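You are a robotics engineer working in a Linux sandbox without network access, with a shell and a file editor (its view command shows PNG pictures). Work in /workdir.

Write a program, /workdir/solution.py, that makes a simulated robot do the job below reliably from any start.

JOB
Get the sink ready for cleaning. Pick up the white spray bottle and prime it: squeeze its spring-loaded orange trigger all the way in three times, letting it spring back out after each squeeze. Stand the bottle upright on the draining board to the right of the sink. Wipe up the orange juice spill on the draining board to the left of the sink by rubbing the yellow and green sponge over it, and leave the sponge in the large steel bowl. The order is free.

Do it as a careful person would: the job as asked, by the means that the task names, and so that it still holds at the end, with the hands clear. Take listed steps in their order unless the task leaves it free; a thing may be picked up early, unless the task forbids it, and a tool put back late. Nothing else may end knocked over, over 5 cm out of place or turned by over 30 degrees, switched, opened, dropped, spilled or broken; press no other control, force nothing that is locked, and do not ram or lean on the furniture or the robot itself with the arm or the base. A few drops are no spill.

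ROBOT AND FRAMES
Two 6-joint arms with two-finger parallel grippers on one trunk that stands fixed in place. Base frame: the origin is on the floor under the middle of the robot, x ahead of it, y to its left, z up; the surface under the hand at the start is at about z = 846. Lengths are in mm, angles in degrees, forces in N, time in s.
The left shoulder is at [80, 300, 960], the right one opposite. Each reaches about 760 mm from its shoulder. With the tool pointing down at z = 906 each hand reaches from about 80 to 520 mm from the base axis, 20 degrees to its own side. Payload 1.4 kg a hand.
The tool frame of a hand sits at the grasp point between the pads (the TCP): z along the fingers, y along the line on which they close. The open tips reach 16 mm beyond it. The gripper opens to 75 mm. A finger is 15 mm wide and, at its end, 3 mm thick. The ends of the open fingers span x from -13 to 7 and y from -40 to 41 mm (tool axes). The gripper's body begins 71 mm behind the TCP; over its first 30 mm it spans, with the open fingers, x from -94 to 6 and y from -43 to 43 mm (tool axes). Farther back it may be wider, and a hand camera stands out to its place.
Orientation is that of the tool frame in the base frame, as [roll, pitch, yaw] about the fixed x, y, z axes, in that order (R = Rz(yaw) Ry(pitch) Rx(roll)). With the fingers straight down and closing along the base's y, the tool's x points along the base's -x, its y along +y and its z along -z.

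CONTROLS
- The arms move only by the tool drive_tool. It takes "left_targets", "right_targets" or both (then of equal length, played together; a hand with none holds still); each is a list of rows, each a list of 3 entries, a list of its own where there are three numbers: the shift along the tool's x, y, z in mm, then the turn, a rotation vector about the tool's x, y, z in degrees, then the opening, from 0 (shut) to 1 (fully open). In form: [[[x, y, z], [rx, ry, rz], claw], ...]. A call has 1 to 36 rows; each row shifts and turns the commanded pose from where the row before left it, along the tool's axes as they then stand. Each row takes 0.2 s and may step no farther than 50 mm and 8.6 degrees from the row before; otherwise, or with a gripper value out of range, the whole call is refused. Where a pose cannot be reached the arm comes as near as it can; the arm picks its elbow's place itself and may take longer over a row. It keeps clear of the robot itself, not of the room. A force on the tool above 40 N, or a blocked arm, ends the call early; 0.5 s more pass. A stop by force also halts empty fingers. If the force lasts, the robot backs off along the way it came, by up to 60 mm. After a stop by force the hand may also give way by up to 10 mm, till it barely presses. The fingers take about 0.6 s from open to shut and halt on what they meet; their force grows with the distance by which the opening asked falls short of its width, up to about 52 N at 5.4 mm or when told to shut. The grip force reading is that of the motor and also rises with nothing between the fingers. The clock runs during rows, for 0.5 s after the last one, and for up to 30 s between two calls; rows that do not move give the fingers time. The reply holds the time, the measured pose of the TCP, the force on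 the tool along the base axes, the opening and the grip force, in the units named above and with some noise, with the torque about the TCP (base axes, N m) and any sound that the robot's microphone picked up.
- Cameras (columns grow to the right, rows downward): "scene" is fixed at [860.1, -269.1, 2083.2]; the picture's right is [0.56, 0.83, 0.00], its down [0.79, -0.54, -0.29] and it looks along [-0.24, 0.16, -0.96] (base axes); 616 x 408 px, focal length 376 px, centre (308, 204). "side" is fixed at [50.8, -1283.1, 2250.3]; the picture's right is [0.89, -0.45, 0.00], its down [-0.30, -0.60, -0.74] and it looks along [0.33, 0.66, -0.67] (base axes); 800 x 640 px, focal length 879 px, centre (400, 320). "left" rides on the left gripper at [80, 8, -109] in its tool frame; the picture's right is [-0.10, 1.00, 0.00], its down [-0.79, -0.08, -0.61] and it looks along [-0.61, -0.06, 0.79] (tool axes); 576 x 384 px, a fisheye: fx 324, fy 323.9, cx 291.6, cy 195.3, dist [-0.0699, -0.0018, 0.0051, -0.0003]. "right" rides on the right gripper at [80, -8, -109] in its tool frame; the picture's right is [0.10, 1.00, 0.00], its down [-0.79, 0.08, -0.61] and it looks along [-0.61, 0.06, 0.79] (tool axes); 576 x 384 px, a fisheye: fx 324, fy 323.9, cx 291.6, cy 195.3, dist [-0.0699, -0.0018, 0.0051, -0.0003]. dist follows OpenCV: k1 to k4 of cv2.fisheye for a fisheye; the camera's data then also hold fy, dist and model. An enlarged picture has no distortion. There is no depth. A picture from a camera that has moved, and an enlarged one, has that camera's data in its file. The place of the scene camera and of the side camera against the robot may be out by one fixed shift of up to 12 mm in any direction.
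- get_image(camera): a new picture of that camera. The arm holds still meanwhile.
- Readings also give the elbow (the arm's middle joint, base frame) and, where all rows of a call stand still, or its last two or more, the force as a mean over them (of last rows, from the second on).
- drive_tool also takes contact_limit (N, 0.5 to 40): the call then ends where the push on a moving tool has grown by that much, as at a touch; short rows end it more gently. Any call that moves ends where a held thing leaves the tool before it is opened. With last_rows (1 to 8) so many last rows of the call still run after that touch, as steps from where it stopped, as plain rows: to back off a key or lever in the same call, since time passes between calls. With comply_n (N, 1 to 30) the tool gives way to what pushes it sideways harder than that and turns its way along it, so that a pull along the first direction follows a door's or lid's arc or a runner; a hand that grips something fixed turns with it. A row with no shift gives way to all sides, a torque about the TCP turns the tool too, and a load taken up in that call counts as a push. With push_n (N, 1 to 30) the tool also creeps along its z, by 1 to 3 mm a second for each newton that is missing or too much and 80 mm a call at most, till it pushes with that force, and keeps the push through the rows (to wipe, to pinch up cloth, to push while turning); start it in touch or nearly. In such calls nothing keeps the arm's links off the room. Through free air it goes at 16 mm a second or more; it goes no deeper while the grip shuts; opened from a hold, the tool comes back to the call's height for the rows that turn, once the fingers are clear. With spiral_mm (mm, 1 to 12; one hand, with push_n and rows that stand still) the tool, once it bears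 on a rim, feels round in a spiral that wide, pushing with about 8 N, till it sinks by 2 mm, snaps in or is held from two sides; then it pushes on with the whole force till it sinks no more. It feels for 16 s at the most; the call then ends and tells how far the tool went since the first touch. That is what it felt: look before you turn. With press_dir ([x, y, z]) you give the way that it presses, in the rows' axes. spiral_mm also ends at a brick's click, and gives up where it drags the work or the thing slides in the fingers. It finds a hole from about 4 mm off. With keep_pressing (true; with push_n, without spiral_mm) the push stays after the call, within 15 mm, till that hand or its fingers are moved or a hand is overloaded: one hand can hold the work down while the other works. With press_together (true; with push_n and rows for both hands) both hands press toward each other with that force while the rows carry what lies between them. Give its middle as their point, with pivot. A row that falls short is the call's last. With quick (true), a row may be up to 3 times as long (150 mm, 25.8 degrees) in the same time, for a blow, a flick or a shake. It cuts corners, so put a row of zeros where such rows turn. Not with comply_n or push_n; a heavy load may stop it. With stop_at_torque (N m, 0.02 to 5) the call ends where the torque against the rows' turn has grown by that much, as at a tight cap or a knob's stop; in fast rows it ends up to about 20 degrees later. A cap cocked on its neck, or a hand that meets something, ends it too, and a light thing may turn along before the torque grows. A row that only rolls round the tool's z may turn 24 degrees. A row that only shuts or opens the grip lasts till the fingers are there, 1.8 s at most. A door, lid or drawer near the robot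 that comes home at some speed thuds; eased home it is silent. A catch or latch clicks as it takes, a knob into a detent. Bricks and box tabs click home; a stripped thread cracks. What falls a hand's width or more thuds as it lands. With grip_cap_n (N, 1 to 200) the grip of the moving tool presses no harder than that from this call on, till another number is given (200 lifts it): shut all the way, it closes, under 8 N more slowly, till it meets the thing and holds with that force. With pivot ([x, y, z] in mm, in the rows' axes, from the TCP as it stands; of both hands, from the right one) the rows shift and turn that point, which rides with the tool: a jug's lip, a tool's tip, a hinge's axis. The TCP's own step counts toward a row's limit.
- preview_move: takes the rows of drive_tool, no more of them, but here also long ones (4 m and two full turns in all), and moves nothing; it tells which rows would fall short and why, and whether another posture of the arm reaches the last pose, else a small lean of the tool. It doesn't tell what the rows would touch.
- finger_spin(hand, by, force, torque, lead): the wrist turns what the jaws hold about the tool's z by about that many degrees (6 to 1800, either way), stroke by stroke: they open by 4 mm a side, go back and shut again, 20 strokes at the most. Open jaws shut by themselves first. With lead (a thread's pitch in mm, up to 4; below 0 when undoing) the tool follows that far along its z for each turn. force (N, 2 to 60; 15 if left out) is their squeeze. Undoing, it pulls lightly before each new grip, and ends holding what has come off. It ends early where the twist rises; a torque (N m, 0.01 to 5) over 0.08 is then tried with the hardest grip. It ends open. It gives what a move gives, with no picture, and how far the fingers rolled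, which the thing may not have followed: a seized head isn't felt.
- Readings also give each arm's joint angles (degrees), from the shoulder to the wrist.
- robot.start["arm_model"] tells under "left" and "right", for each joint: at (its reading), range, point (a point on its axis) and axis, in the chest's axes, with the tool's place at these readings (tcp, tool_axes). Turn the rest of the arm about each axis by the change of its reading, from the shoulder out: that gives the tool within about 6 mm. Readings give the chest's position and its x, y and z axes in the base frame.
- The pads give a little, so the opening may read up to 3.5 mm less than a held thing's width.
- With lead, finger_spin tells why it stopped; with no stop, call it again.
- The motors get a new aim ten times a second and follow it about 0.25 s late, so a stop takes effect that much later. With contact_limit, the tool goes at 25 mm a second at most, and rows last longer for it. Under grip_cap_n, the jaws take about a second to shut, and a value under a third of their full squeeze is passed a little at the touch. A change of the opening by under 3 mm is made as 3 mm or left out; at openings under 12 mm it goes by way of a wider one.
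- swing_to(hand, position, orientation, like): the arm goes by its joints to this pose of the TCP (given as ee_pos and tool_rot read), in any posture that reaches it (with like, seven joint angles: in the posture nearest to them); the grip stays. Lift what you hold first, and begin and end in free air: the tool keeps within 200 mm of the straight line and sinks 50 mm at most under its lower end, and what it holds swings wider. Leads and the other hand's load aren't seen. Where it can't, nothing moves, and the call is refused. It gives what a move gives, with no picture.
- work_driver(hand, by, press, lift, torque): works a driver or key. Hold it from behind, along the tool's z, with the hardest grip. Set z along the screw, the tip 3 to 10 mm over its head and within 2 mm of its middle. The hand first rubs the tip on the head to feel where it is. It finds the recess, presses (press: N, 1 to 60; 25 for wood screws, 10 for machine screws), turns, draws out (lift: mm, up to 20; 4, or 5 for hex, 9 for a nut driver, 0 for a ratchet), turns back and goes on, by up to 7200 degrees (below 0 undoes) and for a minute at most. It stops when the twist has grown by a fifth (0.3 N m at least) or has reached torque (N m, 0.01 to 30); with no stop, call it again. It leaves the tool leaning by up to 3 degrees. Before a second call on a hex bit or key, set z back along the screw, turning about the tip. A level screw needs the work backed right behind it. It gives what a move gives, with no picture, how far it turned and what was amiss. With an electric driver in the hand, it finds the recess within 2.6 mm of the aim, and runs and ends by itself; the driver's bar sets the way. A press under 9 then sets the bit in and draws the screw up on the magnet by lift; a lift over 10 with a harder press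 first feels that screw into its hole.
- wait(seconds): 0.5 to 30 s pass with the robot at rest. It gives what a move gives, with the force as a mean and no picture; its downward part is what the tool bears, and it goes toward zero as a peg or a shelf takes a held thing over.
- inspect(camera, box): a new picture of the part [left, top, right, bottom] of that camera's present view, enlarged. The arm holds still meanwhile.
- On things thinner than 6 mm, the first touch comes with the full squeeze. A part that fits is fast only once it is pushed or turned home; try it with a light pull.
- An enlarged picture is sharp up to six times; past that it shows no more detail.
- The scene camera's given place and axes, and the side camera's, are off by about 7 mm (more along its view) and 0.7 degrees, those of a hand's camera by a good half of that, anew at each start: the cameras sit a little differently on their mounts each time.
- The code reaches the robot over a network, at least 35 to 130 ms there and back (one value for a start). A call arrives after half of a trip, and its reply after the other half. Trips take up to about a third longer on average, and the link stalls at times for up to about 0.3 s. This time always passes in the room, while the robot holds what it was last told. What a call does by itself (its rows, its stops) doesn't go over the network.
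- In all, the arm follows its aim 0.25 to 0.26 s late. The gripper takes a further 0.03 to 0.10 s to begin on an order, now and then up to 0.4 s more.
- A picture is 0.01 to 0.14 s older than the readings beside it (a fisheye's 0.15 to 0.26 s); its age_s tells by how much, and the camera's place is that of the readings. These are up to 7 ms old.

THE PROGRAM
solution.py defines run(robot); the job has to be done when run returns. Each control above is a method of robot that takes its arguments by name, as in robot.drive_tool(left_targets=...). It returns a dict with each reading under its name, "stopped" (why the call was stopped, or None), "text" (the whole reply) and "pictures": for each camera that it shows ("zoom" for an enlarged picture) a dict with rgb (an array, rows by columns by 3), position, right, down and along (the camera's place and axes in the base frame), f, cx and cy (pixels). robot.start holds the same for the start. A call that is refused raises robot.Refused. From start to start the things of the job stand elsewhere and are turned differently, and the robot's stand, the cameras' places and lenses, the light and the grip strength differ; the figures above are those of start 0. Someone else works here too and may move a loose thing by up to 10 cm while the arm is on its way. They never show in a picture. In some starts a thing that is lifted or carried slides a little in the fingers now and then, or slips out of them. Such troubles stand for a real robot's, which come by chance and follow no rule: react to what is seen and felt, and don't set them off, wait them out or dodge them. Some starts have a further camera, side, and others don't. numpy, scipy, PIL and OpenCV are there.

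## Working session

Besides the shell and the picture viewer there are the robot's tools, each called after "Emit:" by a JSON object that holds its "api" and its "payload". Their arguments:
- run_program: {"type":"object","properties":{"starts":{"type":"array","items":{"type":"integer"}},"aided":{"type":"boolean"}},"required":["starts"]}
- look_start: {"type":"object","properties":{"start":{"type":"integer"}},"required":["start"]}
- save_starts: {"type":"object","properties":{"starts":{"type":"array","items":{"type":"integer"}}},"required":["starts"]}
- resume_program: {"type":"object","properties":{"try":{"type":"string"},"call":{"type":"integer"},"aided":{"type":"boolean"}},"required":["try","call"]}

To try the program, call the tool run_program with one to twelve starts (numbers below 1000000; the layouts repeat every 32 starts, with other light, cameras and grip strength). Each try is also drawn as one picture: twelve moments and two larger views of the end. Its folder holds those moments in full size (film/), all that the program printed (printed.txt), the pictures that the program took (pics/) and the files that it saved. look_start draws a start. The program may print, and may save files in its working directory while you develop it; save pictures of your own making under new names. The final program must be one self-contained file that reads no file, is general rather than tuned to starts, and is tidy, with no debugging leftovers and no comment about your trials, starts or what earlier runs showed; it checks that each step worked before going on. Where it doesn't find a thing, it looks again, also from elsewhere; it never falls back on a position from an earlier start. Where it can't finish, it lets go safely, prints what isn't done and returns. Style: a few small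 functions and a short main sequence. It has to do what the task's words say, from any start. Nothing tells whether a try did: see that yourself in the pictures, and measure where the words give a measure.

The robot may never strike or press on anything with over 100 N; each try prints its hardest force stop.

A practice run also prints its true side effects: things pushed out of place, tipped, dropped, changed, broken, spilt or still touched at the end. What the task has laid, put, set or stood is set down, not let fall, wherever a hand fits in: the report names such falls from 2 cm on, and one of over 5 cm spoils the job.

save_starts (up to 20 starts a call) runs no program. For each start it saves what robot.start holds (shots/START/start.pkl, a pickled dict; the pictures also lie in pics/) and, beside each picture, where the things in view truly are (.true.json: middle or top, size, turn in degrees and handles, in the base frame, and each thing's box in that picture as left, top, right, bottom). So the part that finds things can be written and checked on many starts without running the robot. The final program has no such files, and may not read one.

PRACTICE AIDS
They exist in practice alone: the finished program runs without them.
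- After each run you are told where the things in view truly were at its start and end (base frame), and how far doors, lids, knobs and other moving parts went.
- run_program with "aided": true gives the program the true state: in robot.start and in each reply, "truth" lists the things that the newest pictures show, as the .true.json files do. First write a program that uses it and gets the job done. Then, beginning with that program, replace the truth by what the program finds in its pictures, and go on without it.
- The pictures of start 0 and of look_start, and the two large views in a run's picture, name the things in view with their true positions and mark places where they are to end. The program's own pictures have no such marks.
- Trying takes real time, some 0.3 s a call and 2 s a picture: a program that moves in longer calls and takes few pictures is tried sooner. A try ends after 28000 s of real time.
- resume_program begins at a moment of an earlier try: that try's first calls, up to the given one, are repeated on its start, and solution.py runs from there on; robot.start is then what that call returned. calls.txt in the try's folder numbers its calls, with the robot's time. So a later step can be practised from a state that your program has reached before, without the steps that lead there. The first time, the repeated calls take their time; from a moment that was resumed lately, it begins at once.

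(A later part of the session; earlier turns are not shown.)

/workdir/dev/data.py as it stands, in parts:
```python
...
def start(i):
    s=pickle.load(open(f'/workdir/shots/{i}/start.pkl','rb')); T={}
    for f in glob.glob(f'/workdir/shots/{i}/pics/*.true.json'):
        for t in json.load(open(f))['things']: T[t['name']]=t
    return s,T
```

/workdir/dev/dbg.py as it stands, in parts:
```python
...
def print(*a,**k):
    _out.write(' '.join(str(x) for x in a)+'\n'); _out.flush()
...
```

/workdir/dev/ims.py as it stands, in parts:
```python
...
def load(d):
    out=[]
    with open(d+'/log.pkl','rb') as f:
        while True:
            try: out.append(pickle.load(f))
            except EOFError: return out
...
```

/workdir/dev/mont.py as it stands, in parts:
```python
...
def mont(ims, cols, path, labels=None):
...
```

```bash
cd /workdir && cat src/f_bottle.py src/g_sponge.py dev/e7.py dev/dbg.py dev/build.sh dev/s.sh dev/ims.py dev/data.py
```

```text
# ---------------------------------------------------------------- the bottle

HEAD = np.array([0.0, 0.0, 36.0])  # where the holding hand grips, in the bottle's axes
PINCH = np.array([16.0, 4.0, -19.0])  # where the other hand closes on trigger and collar
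SPRAY_YAW = 36.0  # where the nozzle points while priming: across the basin, away from both arms


def yaw_of(pose):
    return bearing(pose[1][:, 0])


def head_pose(bottle, grip):
    """The hand's pose on the bottle's head; a grip is a hand, its yaw against the nozzle and its pitch."""
    return bottle[0] + HEAD, aim(yaw_of(bottle) + grip[1], grip[2])


def pinch_pose(bottle):
    return bottle[0] + turn(yaw_of(bottle)) @ PINCH, aim(yaw_of(bottle) - 90, 6)


def survey_bottle(site):
    """Look into the basin, from one place after another, till the bottle is found."""
    middle = site.sink + (COLLAR - BASIN_DEPTH) * UP
    for hand, place, yaw in ((site.right, (-200, -130, 200), 32), (site.left, (-200, 110, 220), -28)):
        hand.go((site.sink + place, aim(yaw, 56)))
        score, bottle = find_bottle(hand.look(), middle)
        dbg_fit(hand, "survey", score, bottle)
        if score > 250:
            return bottle
        park(hand)
    raise Trouble("no upright bottle is seen in the basin")


def sight_bottle(hand, bottle):
    """The bottle's pose as this hand sees it now."""
    pic = hand.look()
    score, position, axes, _ = search_shape(pic, [BOTTLE], bottle_colours, bottle[0], yaw_of(bottle) + np.array([-12, 0, 12]))
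    dbg_fit(hand, "sight", score, (position, axes))
    if score < 100 or np.linalg.norm(position - bottle[0]) > 45:
        raise Trouble("the bottle is not where it was")
    return position, axes


def stage_pose(site, grip, yaw):
    """The hand's pose with the bottle standing in the near part of the basin, its nozzle toward yaw."""
    return head_pose((site.sink + [-95, -60, COLLAR - BASIN_DEPTH], turn(yaw)), (grip[0], 180 * round(grip[1] / 180), grip[2]))


def way_out(site, pitch):
    """The right hand's poses from priming, over the basin's edge, to the bottle's place on the draining board."""
    return [head_pose((site.sink + [x, y, COLLAR + lift], turn(yaw)), (site.right, 0, pitch)) for x, y, lift, yaw in (
        (-115, -105, -80, SPRAY_YAW), (-115, -105, 40, 28), (-100, -380, 40, 0), (-100, -380, 0, 0))]


def can_prime(site, grip):
    return grip[0] is site.right and abs(grip[1]) < 90 and grip[2] >= 30 and leeway(site, site.right, *way_out(site, grip[2])) > 12


def plan_grip(site, bottle):
    """The grip from which the nozzle can be turned closest to the priming direction, and that yaw."""
    plans = []
    for hand, end, pitch in itertools.product((site.right, site.left), (0, 180), (45, 40, 35, 30, 22, 15)):
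        def room(pose):
            return leeway(site, hand, pose, backed(pose, 80), backed(pose, 0, 40))

        yaws = [yaw for yaw in range(-150, 151, 6) if room(stage_pose(site, (hand, end, pitch), SPRAY_YAW + yaw)) > 14]
        for skew in (0, -12, 12, -24, 24):
            grip = hand, end + skew, pitch
            spare = room(head_pose(bottle, grip))
            if yaws and spare > 8:
                off = min(yaws, key=abs)
                cost = abs(off) + 100 * (not can_prime(site, grip)) + 0.4 * abs(skew) - 0.4 * pitch - 0.3 * min(spare, 25)
                plans.append((cost, grip, SPRAY_YAW + off))
    if not plans:
        raise Trouble("the bottle is out of reach")
    return min(plans, key=lambda plan: plan[0])[1:]


def take_bottle(site, bottle, grip):
    """Close a hand on the flat sides of the head."""
    hand = grip[0]
    for other in (site.left, site.right):
        if other is not hand:
            park(other)
    pose = head_pose(bottle, grip)
    hand.go(backed(pose, 80, 70), backed(pose, 80))
    for back in (40, 0):
        bottle = sight_bottle(hand, bottle)
        hand.steer(backed(head_pose(bottle, grip), back), within=4)
    hand.steer(head_pose(sight_bottle(hand, bottle), grip), tries=2)
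    hand.grip(0, 12)
    if not 18 < hand.grip(0) < 29:
        raise Trouble("the fingers did not close on the bottle's head")


def lift_bottle(hand, *poses):
    hand.force = BOTTLE_WEIGHT * UP
    hand.go(hand.goal, backed(hand.goal, 0, 35), *poses, step=20)


def stand_bottle(hand, pose):
    """Lower the hand to where the bottle stands, give its weight to the surface and let go."""
    hand.go(backed(pose, 0, -5), step=8)
    hand.relax()
    hand.go(backed(pose, 0, -3), step=8)
    if abs(hand.position[2] - pose[0][2]) > 25:
        raise Trouble("the bottle does not stand at the expected height")
    hand.go((hand.position, pose[1]), step=8)
    dbg_state(hand, "stood")
    hand.grip(1)
    hand.go(backed(hand.goal, 80), backed(hand.goal, 80, 70), step=25)


def fetch_bottle(site):
    """Get the bottle into the right hand, nozzle ahead, turning it round in the basin first if need be."""
    for _ in range(6):
        bottle = survey_bottle(site)
        grip, yaw = plan_grip(site, bottle)
        hand, goal = grip[0], stage_pose(site, grip, yaw)
        print("plan", hand.side, grip[1:], yaw)
        take_bottle(site, bottle, grip)
        goal[0][2] = hand.position[2]
        if can_prime(site, grip):
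            lift_bottle(hand, backed(way_out(site, grip[2])[0], 0, 20), way_out(site, grip[2])[0])
            return grip
        lift_bottle(hand, backed(goal, 0, 40))
        dbg_state(hand, "moved")
        stand_bottle(hand, goal)
        park(hand)
    raise Trouble("the bottle could not be turned round")


def prime(site, bottle):
    """Squeeze the trigger against the collar with the left hand, three times."""
    hand = site.left
    pose = pinch_pose(bottle)
    hand.go(backed(pose, 110, 80), backed(pose, 110, 10))
    for back in (55, 25, 0):
        bottle = sight_bottle(hand, bottle)
        hand.steer(backed(pinch_pose(bottle), back), within=3, tries=3)
    dbg_pinch(site, bottle)
    for _ in range(3):
        hand.grip(0, 35)
        hand.pause(2)
        dbg_pinch(site, bottle)
        hand.grip(1)
        hand.pause(2)
    hand.go(backed(hand.pose, 100), backed(hand.pose, 100, 80), step=25)
    park(hand)


def bottle_job(site):
    hand = site.right
    grip = fetch_bottle(site)
    dbg_state(hand, "lifted")
    prime(site, (hand.position - HEAD, turn(SPRAY_YAW)))
    _, *way, goal = way_out(site, grip[2])
    hand.go(*way, step=20)
    dbg_state(hand, "over")
    stand_bottle(hand, goal)
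    park(hand)


# ---------------------------------------------------------------- the sponge

SPONGE_GRIP = np.array([-10.0, 0.0, 11.0])  # where the hand grips, from the sponge's middle (x: away from the wrist)
SPONGE_BOX = prism([(-45, -13), (45, -13), (45, 13), (-45, 13)], 28)


def look_at_board(site, y=420):
    site.left.go((site.sink + [-250, y, 150], aim(5, 76)))
    return site.left.look()


def survey_bowl(site):
    """Place the bowl with the left hand's camera, looking past whatever the hand holds."""
    hand = site.left
    for place, yaw in (((-260, 400, 320), 3), ((-240, 330, 300), 14)):
        hand.go((site.sink + place, aim(yaw + 28 * len(hand.held), 48)))
        pic = hand.look()
        found, score = find_bowl(pic, site.bowl)
        dbg_bowl(pic, found, score)
        if score > 0.36:
            lean = Rotation.from_rotvec([-found[4], found[3], 0])
            site.bowl = hand.position + lean.apply(found[:3] - hand.position)
            print("levelled", site.bowl)
            return True
    return False


def sponge_pose(sponge, yaw, pitch):
    """The hand's pose across the sponge, from that end which is nearer to a yaw."""
    yaw += wrap(2 * (yaw_of(sponge) - yaw)) / 2
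    return sponge[0] + turn(yaw) @ SPONGE_GRIP, aim(yaw, pitch)


def take_sponge(site, sponge):
    hand = site.left

    def merit(way):
        pose = sponge_pose(sponge, *way)
        return min(leeway(site, hand, pose, backed(pose, 40), backed(pose, 70, 15)), 15) - 0.3 * abs(way[1] - 54)

    way = max(itertools.product(yaw_of(sponge) + np.array([0, 180]), range(48, 85, 6)), key=merit)
    print("sponge way", way, merit(way))
    pose = sponge_pose(sponge, *way)
    hand.go(backed(pose, 90, 90), backed(pose, 70, 15))
    for back in (35, 0):
        score, position, axes, parts = search_shape(hand.look(), SPONGES, sponge_colours, sponge[0], yaw_of(sponge) + np.array([-12, 0, 12]))
        dbg_fit(hand, "sponge", score, (position, axes), parts)
        if score < 1000 or np.linalg.norm(position - sponge[0]) > 45:
            raise Trouble("the sponge is not where it was")
        sponge = position, axes
        hand.steer(backed(sponge_pose(sponge, *way), back), within=2.5, step=12)
    hand.grip(0.38)
    if hand.squeeze < 2.5:
        raise Trouble("the fingers did not close on the sponge")
    hand.held = [(1.12 * SPONGE_BOX - SPONGE_GRIP) @ aim(0, way[1])]
    dbg_state(hand, "gripped")
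    height = hand.position[2]
    hand.go(backed(hand.goal, 0, 20), backed(hand.goal, 70, 40), backed(hand.goal, 90, 100), step=20)
    return way[1], height


def rub(site, juice, pitch, height):
    """Press the sponge on the board and rub it to and fro over the juice."""
    hand = site.left
    low, high = juice.min(0), juice.max(0)
    middle, reach = (low + high) / 2, np.maximum((high - low) / 2, 25)
    spots = [np.r_[middle[:2] + [x * (reach[0] - 10), y * reach[1]], height]
             for x, y in ((-1, -1), (-1, 1), (0, -1), (0, 1), (1, -1), (1, 1), (0, -1), (0, 1), (-1, -1), (-1, 1))]

    def strokes(yaw):
        return [(spot + toward(yaw) * SPONGE_GRIP[0], aim(yaw, pitch)) for spot in spots]

    yaw = max(range(-60, 61, 10), key=lambda yaw: leeway(site, hand, *strokes(yaw)))
    poses = strokes(yaw)
    print("rub", yaw, leeway(site, hand, *poses))
    hand.go(backed(poses[0], 60, 80), backed(poses[0], 20, 20))
    hand.go(poses[0], step=8)
    hand.force = -6 * UP
    hand.go(*poses, step=18)
    dbg_state(hand, "rub")
    hand.relax()
    hand.go(poses[-1], backed(poses[-1], 20, 20), backed(poses[-1], 60, 80), step=20)


def plan_drop(site):
    """The poses on the way into the bowl; at the last the sponge touches it and lies as low as may be."""
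    hand = site.left
    radial = bearing(site.bowl - [60, 300, 0])
    touching = np.vstack([hand.held[0], prism([(7, 12), (-5, 15)], 40)])
    plans = []
    for yaw, pitch, roll, out in itertools.product(range(-40, 21, 10), range(30, 56, 5), range(-80, 81, 20), (-50, -25, 0, 25)):
        axes, spot = aim(radial + yaw, pitch, roll), out * toward(radial)
        points = spot + touching @ axes.T
        spot[2] = (np.interp(np.hypot(points[:, 0], points[:, 1]), *BOWL.T) - points[:, 2]).max()
        pose = site.bowl + spot, axes
        way = [backed(pose, 100, 130), backed(pose, 40, 50), pose]
        sag = (spot + axes @ hand.held[0].mean(0))[2] - BOWL[0][1] - 13
        if sag < 45:
            plans.append((min(leeway(site, hand, *way), 15) - 0.5 * sag, way, (yaw, pitch, roll, out, sag)))
    print("drop", max(plans, key=lambda plan: plan[0])[::2])
    return max(plans, key=lambda plan: plan[0])[1]


def lay_sponge(site):
    hand = site.left
    survey_bowl(site)
    high, near, down = plan_drop(site)
    hand.go(high)
    hand.steer(near, within=5)
    hand.go(backed(down, 0, -25), step=8)
    hand.go(hand.pose)
    dbg_state(hand, "down")
    hand.grip(1)
    hand.held = []
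    dbg_state(hand, "open")
    hand.go(near, high, step=20)
    park(hand)


def sponge_job(site):
    survey_bowl(site)
    pic = look_at_board(site)
    juice = find_juice(pic, site.sink)
    score, sponge = find_sponge(pic, site.sink + [-150, 400, 26])
    dbg_fit(site.left, "sponge", score, sponge, SPONGES[0])
    pitch, height = take_sponge(site, sponge)
    find_juice(look_at_board(site, 440), site.sink)
    for _ in range(3):
        rub(site, juice, pitch, height)
        if len(find_juice(look_at_board(site, 440), site.sink)) < 3:
            break
    lay_sponge(site)
def run(robot):
    site=SimpleNamespace(robot=robot,left=Hand(robot,'left'),right=Hand(robot,'right'))
    L,R=site.left,site.right
    L.go((L.position+[-60,0,25],L.axes)); park(L)
    R.go((R.position+[-20,0,60],R.axes)); park(R)
    pic=picture(robot,'scene'); site.sink,sc=find_sink(pic); print('sink',site.sink,sc,TRUTH.get('right draining board')); site.sink[2]=848
    note('scene',pic=pic,sink=site.sink)
    site.bowl=site.sink+[70,421,144]
    L.calibrate(); R.calibrate(); print('lens',L.lens_error,R.lens_error)
    for job in (bottle_job,sponge_job):
        try: job(site)
        except Trouble as e:
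            print('TROUBLE',e); dbg_zoom(robot,site.sink,'trouble',300); return

# ---- development logging
import pickle, time as _time
np.set_printoptions(precision=1,suppress=True,linewidth=170)
_out=open('dbg.txt','w')
def print(*a,**k):
    _out.write(' '.join(str(x) for x in a)+'\n'); _out.flush()
_log=open('log.pkl','wb')
def note(tag,**k):
    pickle.dump((tag,k),_log); _log.flush()
def _eul(A): return Rotation.from_matrix(A@turn(0,-90)).as_euler('ZYX',degrees=True)
TRUTH={}
def _truth(r):
    for t in r.get('truth',[]): TRUTH[t['name']]=t
_drive=Hand.drive
def _d(self,rows,**o):
    try: _drive(self,rows,**o)
    finally:
        r=self.reply; _truth(r)
        extra=[l for l in r['text'].split('\n') if not l.startswith(('left_','right_','time','chest','left joints allow','right joints allow'))]
        if len(rows)>1 or extra or any(rows[0][0]): print(f"  {self.side[0]} t{r['time']:.1f} n{len(rows)} p{self.position} e{_eul(self.axes)} lag{self.command[0]-self.position} {_eul(self.command[1])-_eul(self.axes)} w{self.width} g{r[self.side+'_gripper_force']} f{np.array(r[self.side+'_ft_force'])}",o or '',extra or '')
Hand.drive=_d
_picture=picture
def picture(robot,camera):
    r=robot.get_image(camera=camera); _truth(r)
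    pic=_picture(SimpleNamespace(get_image=lambda camera:r),camera); return pic
_look=Hand.look
def _l(self):
    self.pic=_look(self); return self.pic
Hand.look=_l
def overlay(view,parts,P,A):
    c=draw(view,parts,P,A); im=view['rgb'].copy(); im[view['seen']<.5]//=2; im[cv2.morphologyEx(c,cv2.MORPH_GRADIENT,np.ones((2,2)))>0]=[255,0,255]; return im
def dbg_fit(hand,tag,score,pose,parts=None):
    if pose is None: print(tag,hand.side,'none'); note(tag,pic=hand.pic,im=hand.pic['rgb'][::-1,::-1],hp=hand.pose); return
    P,A=pose; t=TRUTH.get('sponge' if parts else 'spray bottle',{})
    print(tag,hand.side,'score',round(score),P,'yaw',bearing(A[:,0]).round(1),'in tool',(P-hand.position)@hand.axes,'truth',t.get('centre'),t.get('yaw'),t.get('tilt'))
    note(tag,pic=hand.pic,im=overlay(close_up(hand.pic,P,80,2),parts or BOTTLE,P,A),P=P,A=A,hp=hand.pose,score=score)
def dbg_zoom(robot,p,tag,h=70):
    for cam in('side','scene'):
        if cam in robot.start['pictures']:
            pic=robot.start['pictures'][cam]; u,v=project(pic,p); k=h*pic['f']/np.linalg.norm(p-pic['position'])*1.3
            try: r=robot.inspect(camera=cam,box=[int(u-k),int(v-k),int(u+k),int(v+k)]); note(tag,im=r['pictures']['zoom']['rgb'])
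            except Exception as e: print('zoom',e)
            break
def dbg_pinch(site,bottle):
    if 'truth' not in site.robot.start: return
    pic=site.left.look(); print('trigger',TRUTH.get('spray bottle trigger',{}).get('now'),site.left.width,TRUTH.get('spray bottle'))
    note('pinch',pic=pic,im=close_up(pic,bottle[0],80,2)['rgb'],hp=site.left.pose,P=bottle[0],A=bottle[1])
def dbg_state(hand,tag):
    if 'truth' not in hand.robot.start: return
    pic=picture(hand.robot,hand.side); b=TRUTH.get('spray bottle',{}); sp=TRUTH.get('sponge',{})
    print(tag,hand.position,'bottle',[b.get(k) for k in ('centre','yaw','tilt')],'sponge',sp.get('centre'),[c[2] for c in sp.get('corners',[])],'bowl',[TRUTH.get('large steel bowl',{}).get(k) for k in('centre','tilt')])
    if tag!='rub': note(tag,im=pic['rgb'][::-1,::-1])
def dbg_juice(pic,top,juice):
    im=top['rgb'].copy(); im[top['seen']<.99]//=2; im[cv2.morphologyEx(np.uint8(juice),cv2.MORPH_GRADIENT,np.ones((2,2)))>0]=[255,0,255]
    P=top['grid'][juice]; print('juice',len(P)*4,'mm2',*((P.min(0),P.max(0)) if len(P) else ())); note('juice',pic=pic,im=cv2.resize(im[::-1,::-1],None,fx=2,fy=2))
def dbg_bowl(pic,B,s):
    im=pic['rgb'].copy(); im[pic['seen']<.5]//=2; ring=drum((0,203,203),count=60); ring[:,2]+=ring[:,:2]@B[3:]
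    for u,v in project(pic,ring+B[:3]): cv2.circle(im,(int(u),int(v)),1,(255,0,255),-1)
    print('bowl',B[:3],B[3:]*57,round(s,2),TRUTH.get('large steel bowl',{}).get('centre')); note('bowl',pic=pic,im=im[::-1,::-1],B=B)
cd /workdir; cat src/[a-y]_*.py dev/dbg.py $1 > solution.py; python3 -m py_compile solution.py
# summary of the last batch (or the given glob)
cd /workdir; g=${1:-$(ls runs | tail -1 | cut -d_ -f1)}
for d in runs/$g*; do echo "== $d"; grep -E "${2:-TROUBLE|stopped|out of reach|^plan|^survey|^trigger|^sink|^lens|^bowl|^levelled|^juice|^drop|^rub [0-9-]|^down|^open|^stood|thud|way}" $d/dbg.txt | sed -E "s/np.float64//g; s/\{'name.*//; s/([0-9]\.[0-9]{2})[0-9]+/\1/g; s/^  (. t[0-9.]+).*\]  *(\{.*\})? *\[/  \1 [/" | cut -c1-${3:-200}; done
import sys,pickle,glob,cv2; sys.path.insert(0,'/workdir/dev')
from mont import mont
def load(d):
    out=[]
    with open(d+'/log.pkl','rb') as f:
        while True:
            try: out.append(pickle.load(f))
            except EOFError: return out
if __name__=='__main__':
    ds=[sorted(glob.glob('/workdir/runs/*'))[-1]] if sys.argv[1]=='last' else sorted(glob.glob('/workdir/runs/'+sys.argv[1]))
    L=[]
    for d in ds:
        M=[(d.split('start')[-1]+' '+t,k) for t,k in load(d) if 'im' in k]
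        if len(sys.argv)>2 and sys.argv[2]:
            M=[m for m in M if any(w in m[0] for w in sys.argv[2][1:].split(','))] if sys.argv[2][0]==':' else [M[i] for i in eval(sys.argv[2],{'n':len(M)})]
        L+=M
    S=int(sys.argv[3]) if len(sys.argv)>3 else 250
    ims=[cv2.resize(k['im'],None,fx=S/max(k['im'].shape),fy=S/max(k['im'].shape),interpolation=cv2.INTER_AREA) for t,k in L]
    mont(ims,min(len(ims),1500//S),'/workdir/dev/m.png',[t for t,k in L]); print(ds,len(L))
import pickle, json, glob, numpy as np
def start(i):
    s=pickle.load(open(f'/workdir/shots/{i}/start.pkl','rb')); T={}
    for f in glob.glob(f'/workdir/shots/{i}/pics/*.true.json'):
        for t in json.load(open(f))['things']: T[t['name']]=t
    return s,T
```

View /workdir/start0/pics/000_side.png

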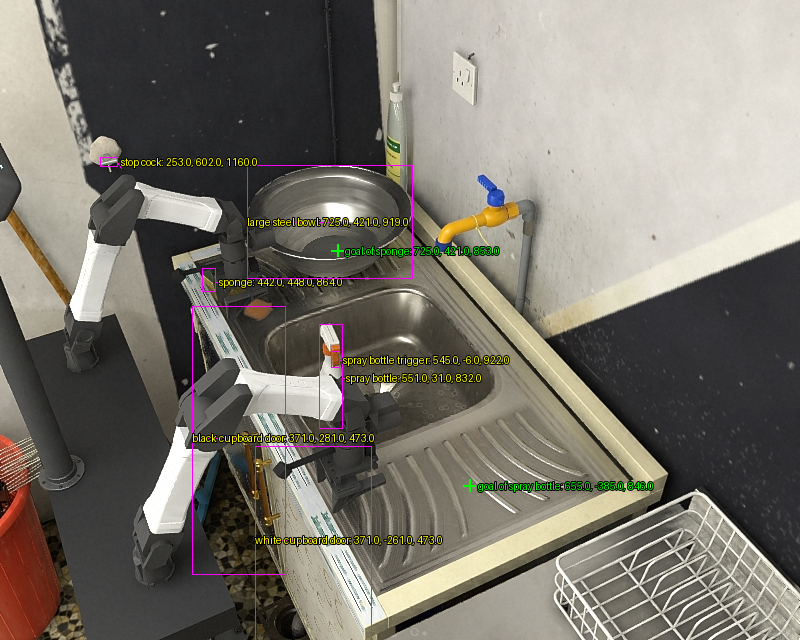

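```bash
cd /workdir && ls runs && sh dev/s.sh 014 'TROUBLE|stopped|out of reach|^plan|^survey|^sight|^sink' 190; python3 - <<'E'
import sys; sys.path.insert(0,'dev')
from data import start
import numpy as np
for i in list(range(0,31)):
    s,T=start(i)
    b=T.get('spray bottle'); r=T.get('right draining board'); sp=T.get('sponge')
    S=np.array(r['centre'][:2])+[0,385] if r else None
    print(i,'S',S,'b',b and (np.round(np.array(b['centre'][:2])),round((b['yaw']+360)%360-180)),'rel',b and S is not None and np.round(np.array(b['centre'][:2])-S),'sp',sp and (np.round(np.array(sp['centre'][:2])-S),round(sp['yaw'])),'side' in s['pictures'])
E
```

```text
003_start0
004_start0
005_start10
007_start1
007_start2
007_start4
007_start6
007_start8
007_start9
008_start10
009_start10
010_start10
011_start10
012_start10
013_start10
014_start0
014_start1
014_start4
014_start5
014_start7
014_start8
== runs/014_start0
sink [650.   8. 868.] 0.76 
survey right score 2298 [564.7  46.1 911.3] yaw -96.0 in tool [-77.6  85.8 218.9] truth [551.0, 31.0, 832.0] 82.0 0
plan left (12, 22) 12.0
sight left score 616 [548.3  20.1 913.8] yaw -97.8 in tool [ 12.5 -22.  113.3] truth [551.0, 31.0, 832.0] 82.0 0
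sight left score 475 [548.5  26.3 915. ] yaw -83.1 in tool [33.1  0.4 47. ] truth [551.0, 31.0, 832.0] 82.0 0
sight left score 520 [547.7  29.3 916.5] yaw -88.4 in tool [29.5 -0.1 10.7] truth [551.0, 31.0, 832.0] 82.0 0
survey right score 1552 [566.3 -41.2 916.8] yaw 12.9 in tool [-43.8   9.4 190.6] truth [556.0, -49.0, 832.0] -170.0 0
plan right (0, 35) 36.0
sight right score 469 [570.1 -43.9 918.8] yaw 11.4 in tool [ 33.2  -3.1 106.4] truth [556.0, -49.0, 832.0] -170.0 0
sight right score 529 [568.3 -47.  919.6] yaw 10.7 in tool [30.4 -3.  59.8] truth [556.0, -49.0, 832.0] -170.0 0
sight right score 671 [568.2 -46.1 918.2] yaw 10.1 in tool [32.1  1.5 23.1] truth [556.0, -49.0, 832.0] -170.0 0
  r t98.0 ['stopped in row 8 (right hand): the held thing left the tool; the commanded pose is now the measured one']
TROUBLE the right hand was stopped in row 8 (right hand): the held thing left the tool; the commanded pose is now the measured one
== runs/014_start1
sink [610. -48. 844.] 0.85 
survey right score 2798 [466.5  25.8 912.9] yaw -86.9 in tool [-53.9 144.2 202.8] truth [457.0, 8.0, 832.0] 90.0 0
plan left (0, 22) 6.0
sight left score 385 [462.8 -12.4 913.3] yaw -89.5 in tool [ 21.8  -7.1 133.4] truth [457.0, 8.0, 832.0] 90.0 0
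sight left score 385 [463.3 -21.5 915.8] yaw -90.9 in tool [28.2 -0.2 61.6] truth [457.0, 8.0, 832.0] 90.0 0
sight left score 525 [453.7 -41.3 915.3] yaw -61.1 in tool [25.7 -9.6 31.1] truth [457.0, 8.0, 832.0] 90.0 0
survey right score 948 [529.4 -91.5 920.3] yaw 9.5 in tool [-53.2  16.1 189.7] truth [521.0, -104.0, 832.0] -173.0 0
plan right (0, 45) 36.0
sight right score 352 [537.3 -95.2 920. ] yaw 8.0 in tool [ 17.5  -5.8 109.7] truth [521.0, -104.0, 832.0] -173.0 0
sight right score 356 [537.4 -96.3 917.6] yaw 7.6 in tool [28.7 -2.1 67.3] truth [521.0, -104.0, 832.0] -173.0 0
sight right score 425 [536.2 -95.8 917.3] yaw 8.5 in tool [28.7  0.4 26.2] truth [521.0, -104.0, 832.0] -173.0 0
sight left score 787 [ 477.1 -167.6  995.6] yaw 32.8 in tool [-12.1 -46.  110.2] truth [480.0, -163.0, 900.0] -145.0 2
sight left score 64 [ 396.1 -179.6 1038. ] yaw 63.8 in tool [-56.7 -90.2  19.3] truth [480.0, -163.0, 900.0] -145.0 2
TROUBLE the bottle is not where it was
== runs/014_start4
sink [662.  64. 816.] 0.68 
survey right score 672 [737.4 151.8 929.1] yaw 19.7 in tool [-218.8   46.4  299.2] truth [692.0, 110.0, 832.0] -159.0 0
plan left (-24, 22) 18.0
sight left score 1446 [698.3  99.9 917.3] yaw 23.9 in tool [ 67.  -56.8  66.8] truth [692.0, 110.0, 832.0] -159.0 0
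TROUBLE the bottle is not where it was
== runs/014_start5
sink [670.  48. 844.] 0.84 
survey right score 2152 [707.8  56.4 917.3] yaw -122.0 in tool [-153.3   -3.2  266.3] truth [696.0, 38.0, 832.0] 55.0 0
TROUBLE the bottle is out of reach
== runs/014_start7
sink [602.  60. 852.] 0.65 
survey right score 1930 [666.  123.8 928.9] yaw 154.5 in tool [-203.4   29.6  284.8] truth [639.0, 94.0, 832.0] -21.0 0
plan left (180, 35) 90.0
sight left score 2228 [646.5  91.9 910.4] yaw 158.2 in tool [ 45.3 -40.7 106.8] truth [639.0, 94.0, 832.0] -21.0 0
sight left score 2004 [649.2  89.  913.6] yaw 158.5 in tool [24.5 -2.2 61.5] truth [639.0, 94.0, 832.0] -21.0 0
sight left score 2450 [646.1  88.9 915.6] yaw 158.5 in tool [28.9 -2.  17.3] truth [639.0, 94.0, 832.0] -21.0 0
survey right score 1439 [502.3  19.1 926.8] yaw 93.3 in tool [-39.6  26.9 175.4] truth [490.0, 8.0, 832.0] -88.0 0
plan right (-12, 40) 36.0
sight right score 491 [503.8  19.7 918. ] yaw 93.2 in tool [ 27.9  -4.2 104.3] truth [490.0, 8.0, 832.0] -88.0 0
sight right score 580 [498.6  22.4 919.1] yaw 92.9 in tool [23.3  4.1 62.2] truth [490.0, 8.0, 832.0] -88.0 0
sight right score 645 [496.6  28.3 918.2] yaw 92.5 in tool [25.3  2.2 28.3] truth [490.0, 8.0, 832.0] -88.0 0
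sight left score 1208 [494.9 -67.  972.4] yaw 34.8 in tool [ -1.1 -28.5 134.6] truth [477.0, -57.0, 892.0] -146.0 4
sight left score 1043 [492.6 -71.5 977.3] yaw 34.8 in tool [-25.1 -21.1  59.8] truth [476.0, -57.0, 892.0] -146.0 4
sight left score 77 [ 419.8  -86.3 1002.1] yaw 48.6 in tool [-39.9 -84.   -5.9] truth [476.0, -57.0, 892.0] -146.0 4
TROUBLE the bottle is not where it was
== runs/014_start8
sink [658. 136. 836.] 0.90 
survey right score 1682 [639.  112.9 900.3] yaw -151.7 in tool [-88.9  -1.5 244. ] truth [620.0, 104.0, 832.0] 28.0 0
plan left (180, 30) 96.0
sight left score 1724 [625.8 112.6 906.4] yaw -153.5 in tool [27.1  4.7 80.8] truth [620.0, 104.0, 832.0] 28.0 0
sight left score 1896 [626.2 113.3 906.7] yaw -153.8 in tool [27.3 -0.7 57.1] truth [620.0, 104.0, 832.0] 28.0 0
sight left score 2443 [625.8 112.1 908.3] yaw -153.7 in tool [34.   1.4 16.1] truth [620.0, 104.0, 832.0] 28.0 0
  l t60.4 ['left hand out of reach, approached as far as the arm can: row 7 (row 7: joint 4 at its end (1 is at the shoulder); short by 20.0 mm and 0.0 degrees)']
survey right score 1621 [570.8  81.4 908.3] yaw 98.3 in tool [-30.    8.9 194.9] truth [565.0, 83.0, 832.0] -83.0 0
plan right (-24, 22) 36.0
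sight right score 948 [572.3  84.4 912.6] yaw 96.3 in tool [36.1 -0.8 98.3] truth [565.0, 83.0, 832.0] -83.0 0
sight right score 961 [570.9  88.8 913.8] yaw 96.8 in tool [29.7  2.3 58. ] truth [565.0, 83.0, 832.0] -83.0 0
sight right score 854 [572.5  95.8 914.3] yaw 99.7 in tool [31.3  3.  21.1] truth [565.0, 83.0, 832.0] -83.0 0
survey right none
survey left score 1620 [532.7  64.3 904.1] yaw 33.6 in tool [ -33.3 -133.3  223.5] truth [548.0, 69.0, 832.0] -143.0 0
plan right (0, 35) 36.0
sight right score 578 [554.8  69.6 910.7] yaw 36.5 in tool [ 15.9  -5.  118.7] truth [548.0, 69.0, 832.0] -143.0 0
sight right score 623 [557.   69.6 911.4] yaw 37.5 in tool [28.4 -1.2 61.8] truth [548.0, 69.0, 832.0] -143.0 0
sight right score 762 [554.9  68.4 914.3] yaw 37.6 in tool [30.3 -1.4 16.7] truth [548.0, 69.0, 832.0] -143.0 0
survey right none
survey left score 1708 [545.1  64.7 902. ] yaw 32.6 in tool [ -42.1 -129.5  233.6] truth [559.0, 72.0, 832.0] -144.0 0
plan right (0, 35) 36.0
sight right score 542 [569.6  74.4 909. ] yaw 35.0 in tool [ 17.1  -3.5 122.7] truth [559.0, 72.0, 832.0] -144.0 0
sight right score 621 [568.1  72.1 911.6] yaw 36.2 in tool [30.1 -1.5 58. ] truth [559.0, 72.0, 832.0] -144.0 0
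sight right score 781 [565.8  71.5 913.8] yaw 36.5 in tool [29.7  0.9 18.4] truth [559.0, 72.0, 832.0] -144.0 0
survey right none
survey left score 1559 [548.1  67.4 902.6] yaw 32.5 in tool [ -40.8 -124.3  232.3] truth [562.0, 73.0, 832.0] -144.0 0
plan right (0, 35) 36.0
sight right score 555 [574.2  76.4 908.4] yaw 35.9 in tool [ 17.9  -3.2 122.7] truth [562.0, 73.0, 832.0] -144.0 0
sight right score 618 [571.3  73.5 911.7] yaw 36.5 in tool [32.2 -1.1 58. ] truth [562.0, 73.0, 832.0] -144.0 0
sight right score 778 [569.3  72.7 914. ] yaw 37.1 in tool [30.  -0.3 17.8] truth [562.0, 73.0, 832.0] -144.0 0
survey right none
survey left score 1579 [551.5  69.  901.4] yaw 32.8 in tool [ -43.5 -121.3  234. ] truth [565.0, 76.0, 832.0] -144.0 0
plan right (0, 35) 36.0
sight right score 613 [571.5  76.8 911. ] yaw 36.1 in tool [ 15.5  -1.2 116.8] truth [565.0, 76.0, 832.0] -144.0 0
sight right score 652 [574.2  76.  912. ] yaw 36.6 in tool [26.  -2.8 60.5] truth [565.0, 76.0, 832.0] -144.0 0
sight right score 757 [571.9  75.4 914.1] yaw 37.0 in tool [29.8  0.5 18.3] truth [565.0, 76.0, 832.0] -144.0 0
TROUBLE the bottle could not be turned roundTraceback (most recent call last):
  File "<stdin>", line 7, in <module>
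KeyError: 'centre'
```

```bash
cd /workdir && python3 - <<'E'
import sys; sys.path.insert(0,'dev')
from data import start
import numpy as np
s,T=start(0)
for k,v in T.items(): print(k,{a:b for a,b in v.items() if a not in('name','box')})
E
tail -30 runs/014_start0/printed.txt; ls runs/014_start0
```

```text
spray bottle {'centre': [551.0, 31.0, 832.0], 'size': [111.0, 58.0, 270.0], 'yaw': 82.0, 'tilt': 0, 'foot_top_z': [697.0, 967.0]}
spray bottle trigger {'centre': [545.0, -6.0, 922.0], 'handles': [[544.0, -13.0, 917.0]], 'moves': 'turns', 'axis': [0.99, -0.15, 0.0], 'pivot': [546.0, -2.0, 945.0], 'now': -0.0, 'shut_open': [0.0, 20.0]}
right draining board {'top': [655.0, -385.0, 846.0], 'size': [250.0, 440.0], 'yaw': -90.0}
sponge {'centre': [442.0, 448.0, 864.0], 'corners': [[494.0, 432.0, 875.0], [477.0, 489.0, 876.0], [390.0, 464.0, 852.0], [408.0, 406.0, 851.0]], 'top_z': 881.0}
large steel bowl {'centre': [725.0, 421.0, 919.0], 'size': [407.0, 407.0, 145.0], 'yaw': -90.0, 'tilt': 0, 'foot_top_z': [846.0, 992.0]}
black cupboard door {'centre': [371.0, 281.0, 473.0], 'handles': [[337.0, 52.0, 605.0]], 'moves': 'turns', 'axis': [0.0, 0.0, -1.0], 'pivot': [365.0, 548.0, 470.0], 'now': 0.0, 'shut_open': [0.0, 92.0]}
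white cupboard door {'centre': [371.0, -261.0, 473.0], 'handles': [[337.0, -32.0, 600.0]], 'moves': 'turns', 'axis': [0.0, 0.0, 1.0], 'pivot': [365.0, -532.0, 470.0], 'now': 0.0, 'shut_open': [0.0, 110.0]}
stop cock {'centre': [253.0, 602.0, 1160.0], 'handles': [[253.0, 599.0, 1160.0]], 'moves': 'turns', 'axis': [0.0, -1.0, 0.0], 'pivot': [253.0, 610.0, 1160.0], 'now': 90.0, 'shut_open': [0.0, 90.0]}
calls.txt
dbg.txt
film
film.png
log.pkl
pics
printed.txt
solution.py
```

```bash
cd /workdir && python3 - <<'E'
import sys; sys.path.insert(0,'dev')
from data import start
import numpy as np
for i in list(range(0,31))+list(range(32,52)):
    s,T=start(i)
    b=T.get('spray bottle'); r=T.get('right draining board'); sp=T.get('sponge'); bo=T.get('large steel bowl')
    S=np.array(r['top'][:2])+[0,385] if r else None
    print(i,'S',S,'b',b and np.round(np.array(b['centre'][:2])),b and round((b['yaw']+360)%360-180),'rel',b and S is not None and np.round(np.array(b['centre'][:2])-S),'sp',sp and np.round(np.array(sp['centre'][:2])-S),'bowl',bo and np.round(np.array(bo['centre'][:2])-S),'side' in s['pictures'])
E
cat runs/014_start0/printed.txt; head -c 1500 runs/014_start0/calls.txt
```

```text
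0 S [655.   0.] b [551.  31.] -98 rel [-104.   31.] sp [-213.  448.] bowl [ 70. 421.] True
1 S [605. -50.] b [457.   8.] -90 rel [-148.   58.] sp [-229.  413.] bowl [ 70. 421.] True
2 S [605.  50.] b [462. 108.] 60 rel [-143.   58.] sp [-192.  496.] bowl [ 70. 421.] True
3 S [605.   0.] b [501.  66.] -3 rel [-104.   66.] sp [-192.  464.] bowl [ 70. 421.] True
4 S [655.  50.] b [692. 110.] 21 rel [37. 60.] sp [-220.  506.] bowl [ 55. 427.] True
5 S [655.  50.] b [696.  38.] -125 rel [ 41. -12.] sp [-209.  420.] bowl [ 70. 421.] True
6 S [605. -50.] b [580. -54.] -42 rel [-25.  -4.] sp [-208.  493.] bowl [ 70. 421.] True
7 S [605.  50.] b [639.  94.] 159 rel [34. 44.] sp [-208.  517.] bowl [ 70. 421.] True
8 S [655. 100.] b [620. 104.] -152 rel [-35.   4.] sp [-188.  426.] bowl [ 70. 421.] True
9 S [605. 100.] b [499.  27.] -91 rel [-106.  -73.] sp [-210.  499.] bowl [ 70. 421.] True
10 S [605.   0.] b [583.  -5.] 41 rel [-22.  -5.] sp [-207.  461.] bowl [ 70. 421.] True
11 S [605. -50.] b [509.  14.] 84 rel [-96.  64.] sp [-195.  500.] bowl [ 70. 421.] True
12 S [655.  50.] b [569.  69.] 71 rel [-86.  19.] sp [-202.  511.] bowl [ 70. 421.] True
13 S [655.  50.] b [629. 137.] -148 rel [-26.  87.] sp [-223.  465.] bowl [ 70. 421.] True
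14 S [605.  50.] b [555.  -3.] -154 rel [-50. -53.] sp [-205.  459.] bowl [ 70. 421.] True
15 S [605.  50.] b [499. 104.] -128 rel [-106.   54.] sp [-211.  412.] bowl [ 65. 427.] True
16 S [605. 100.] b [602. 108.] 174 rel [-3.  8.] sp [-207.  499.] bowl [ 70. 421.] True
17 S [605.  50.] b [522.  44.] -76 rel [-83.  -6.] sp [-216.  435.] bowl [ 70. 421.] True
18 S [605.  50.] b [536. -34.] -174 rel [-69. -84.] sp [-199.  411.] bowl [ 70. 421.] True
19 S [655.  50.] b [647. -44.] 79 rel [ -8. -94.] sp [-219.  413.] bowl [ 70. 421.] True
20 S [655.   0.] b [559.   3.] -76 rel [-96.   3.] sp [-210.  423.] bowl [ 70. 421.] True
21 S [605. -50.] b [ 576. -117.] 43 rel [-29. -67.] sp [-212.  451.] bowl [ 70. 421.] True
22 S [605.  50.] b [568.  -7.] -37 rel [-37. -57.] sp [-200.  465.] bowl [ 70. 421.] True
23 S [605.  50.] b [564.   7.] 60 rel [-41. -43.] sp [-205.  459.] bowl [ 70. 421.] True
24 S [605.  50.] b [516.  32.] 48 rel [-89. -18.] sp [-199.  499.] bowl [ 70. 421.] False
25 S [605. 100.] b [556.  34.] 153 rel [-49. -66.] sp [-208.  488.] bowl [ 70. 421.] True
26 S [605.  50.] b [618. -67.] -79 rel [  13. -117.] sp [-196.  505.] bowl [ 70. 421.] True
27 S [655.  50.] b [708.  28.] 176 rel [ 53. -22.] sp [-206.  502.] bowl [ 70. 421.] True
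28 S [605.  50.] b [514. 108.] 58 rel [-91.  58.] sp [-207.  501.] bowl [ 70. 421.] False
29 S [655.  50.] b [559. -40.] -40 rel [-96. -90.] sp [-216.  498.] bowl [ 70. 421.] True
30 S [605. -50.] b [ 589. -129.] -28 rel [-16. -79.] sp [-211.  472.] bowl [ 70. 421.] True
32 S [655.   0.] b [551.  31.] -98 rel [-104.   31.] sp [-213.  448.] bowl [ 70. 421.] True
33 S [605. -50.] b [457.   8.] -90 rel [-148.   58.] sp [-229.  413.] bowl [ 70. 421.] True
34 S [605.  50.] b [462. 108.] 60 rel [-143.   58.] sp [-192.  496.] bowl [ 70. 421.] True
35 S [605.   0.] b [501.  66.] -3 rel [-104.   66.] sp [-192.  464.] bowl [ 70. 421.] False
36 S [655.  50.] b [692. 110.] 21 rel [37. 60.] sp [-220.  506.] bowl [ 55. 427.] True
37 S [655.  50.] b [696.  38.] -125 rel [ 41. -12.] sp [-209.  420.] bowl [ 70. 421.] True
38 S [605. -50.] b [580. -54.] -42 rel [-25.  -4.] sp [-208.  493.] bowl [ 70. 421.] True
39 S [605.  50.] b [639.  94.] 159 rel [34. 44.] sp [-208.  517.] bowl [ 70. 421.] True
40 S [655. 100.] b [620. 104.] -152 rel [-35.   4.] sp [-188.  426.] bowl [ 70. 421.] True
41 S [605. 100.] b [499.  27.] -91 rel [-106.  -73.] sp [-210.  499.] bowl [ 70. 421.] True
42 S [605.   0.] b [583.  -5.] 41 rel [-22.  -5.] sp [-207.  461.] bowl [ 70. 421.] True
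43 S [605. -50.] b [509.  14.] 84 rel [-96.  64.] sp [-195.  500.] bowl [ 70. 421.] True
44 S [655.  50.] b [569.  69.] 71 rel [-86.  19.] sp [-202.  511.] bowl [ 70. 421.] True
45 S [655.  50.] b [629. 137.] -148 rel [-26.  87.] sp [-223.  465.] bowl [ 70. 421.] True
46 S [605.  50.] b [555.  -3.] -154 rel [-50. -53.] sp [-205.  459.] bowl [ 70. 421.] True
47 S [605.  50.] b [499. 104.] -128 rel [-106.   54.] sp [-211.  412.] bowl [ 65. 427.] True
48 S [605. 100.] b [602. 108.] 174 rel [-3.  8.] sp [-207.  499.] bowl [ 70. 421.] True
49 S [605.  50.] b [522.  44.] -76 rel [-83.  -6.] sp [-216.  435.] bowl [ 70. 421.] True
50 S [605.  50.] b [536. -34.] -174 rel [-69. -84.] sp [-199.  411.] bowl [ 70. 421.] True
51 S [655.  50.] b [647. -44.] 79 rel [ -8. -94.] sp [-219.  413.] bowl [ 70. 421.] True
1 1.1 s drive_tool
2 2.6 s drive_tool
3 3.6 s drive_tool
4 5.2 s drive_tool
5 5.2 s get_image
6 6.8 s drive_tool
7 6.8 s get_image
8 7.7 s drive_tool
9 7.7 s get_image
10 10.1 s drive_tool
11 10.9 s drive_tool
12 10.9 s get_image
13 20.2 s drive_tool
14 24.0 s drive_tool
15 24.8 s drive_tool
16 24.8 s get_image
17 28.3 s drive_tool
18 29.0 s drive_tool
19 29.8 s drive_tool
20 29.8 s get_image
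21 32.9 s drive_tool
22 33.7 s drive_tool
23 33.7 s get_image
24 36.3 s drive_tool
25 37.0 s drive_tool
26 41.4 s drive_tool
27 42.9 s drive_tool
28 48.9 s drive_tool
29 48.9 s get_image
30 50.7 s drive_tool
31 52.3 s drive_tool
32 53.1 s drive_tool
33 53.2 s get_image
34 55.0 s drive_tool
35 57.0 s drive_tool
36 60.2 s drive_tool
37 62.4 s drive_tool
38 63.1 s drive_tool
39 63.2 s get_image
40 76.9 s drive_tool
41 79.1 s drive_tool
42 79.8 s drive_tool
43 79.9 s get_image
44 82.6 s drive_tool
45 83.3 s drive_tool
46 84.1 s drive_tool
47 84.1 s get_image
48 87.0 s drive_tool
49 87.7 s drive_tool
50 87.8 s get_image
51 90.2 s drive_tool
52 94.6 s drive_tool
53 95.5 s drive_tool
54 98.0 s drive_tool
55 98.0 s inspect
```

```bash
cd /workdir && cat dev/mont.py dev/t.py | head -70; python3 - <<'E'
import sys; sys.path.insert(0,'dev')
from ims import load
from mont import mont
ims=[];names=[]
for r,idx in (('014_start1',[1,2,3,8,9]),('014_start0',[2,3]),('014_start7',[9,10])):
    L=[k for t,k in load('runs/'+r) if t in('sight','survey')]
    for i in idx:
        if i<len(L): ims.append(L[i]['pic']['rgb'][::-1,::-1][:,60:516].copy()); names.append(f'{r} {i}')
mont(ims,3,'dev/m.png',names)
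E
```

```text
import pickle, sys, numpy as np, cv2
def mont(ims, cols, path, labels=None):
    h=max(i.shape[0] for i in ims); w=max(i.shape[1] for i in ims)
    rows=(len(ims)+cols-1)//cols
    M=np.zeros((rows*h,cols*w,3),np.uint8)
    for k,i in enumerate(ims):
        i=np.ascontiguousarray(i).copy()
        if labels: cv2.putText(i,str(labels[k]),(5,20),0,0.5,(255,0,0),1)
        M[k//cols*h:k//cols*h+i.shape[0],k%cols*w:k%cols*w+i.shape[1]]=i
    cv2.imwrite(path,M[...,::-1])
if __name__=='__main__':
    cam=sys.argv[1]; ids=eval(sys.argv[2])
    mont([pickle.load(open(f'shots/{i}/start.pkl','rb'))['pictures'][cam]['rgb'] for i in ids],3,sys.argv[3],list(ids))
import pickle,sys,time,glob,os; sys.path.insert(0,'dev')
exec(''.join(open(f).read() for f in sorted(glob.glob('src/[a-e]_*.py'))))
from mont import mont
from data import start
np.set_printoptions(precision=1,suppress=True,linewidth=150)
def overlay(view,parts,P,A):
    c=draw(view,parts,P,A); im=view['rgb'].copy(); im[cv2.morphologyEx(c,cv2.MORPH_GRADIENT,np.ones((2,2)))>0]=[255,0,255]; return im
ims=[]
for i in (1,2,4,6,8,9):
    L=dict(pickle.load(open(f'runs/007_start{i}/log.pkl','rb'))); s,T=start(i); sink=L['scene']['sink']*[1,1,0]
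    b=np.array(T['spray bottle']['centre'])+[0,0,85]; y=T['spray bottle']['yaw']+180
    for k in('lb','rb'):
        t0=time.time(); F=find_bottle(L[k]['pic'],sink+[0,10,922])
        print(i,k,[(round(s),P-b,round(wrap(bearing(A[:,0])-y))) for s,P,A in F],round(time.time()-t0,1))
        s,P,A=F[0]; ims.append(overlay(close_up(L[k]['pic'],P,80,1.5),BOTTLE,P,A))
    pic=L['sponge']['pic']; t0=time.time(); (s,P,A,parts),=find_sponge(pic,sink+[-180,400,876])
    C=np.array(T['sponge']['corners']); e=np.roll(C,1,0)-C; y=bearing(e[np.argmax(np.hypot(e[:,0],e[:,1]))])
    print(i,'sponge',round(s),P-T['sponge']['centre'],round(wrap(2*(bearing(A[:,0])-y))/2),round(time.time()-t0,1)); ims.append(overlay(close_up(pic,P,80,1.5),parts,P,A))
    pic=L['bowl']['pic']; t0=time.time(); B,s=find_bowl(pic,sink+[60,410,992]); bt=np.array(T['large steel bowl']['centre'])+[0,0,73]
    B2,s2=find_bowl(L['scene']['pic'],sink+[60,410,992])
    print(i,'bowl',round(s,2),B[:3]-bt,B[3:]*57,round(time.time()-t0,1),'scene',round(s2,2),B2[:3]-bt)
    im=pic['rgb'].copy(); ring=drum((0,203,203),count=60); ring[:,2]+=ring[:,:2]@B[3:]
    for u,v in project(pic,ring+B[:3]): cv2.circle(im,(int(u),int(v)),1,(255,0,255),-1)
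    ims.append(cv2.resize(im[0:200,100:460][::-1,::-1],None,fx=.67,fy=.67,interpolation=cv2.INTER_AREA))
mont(ims,8,'dev/m.png')
```

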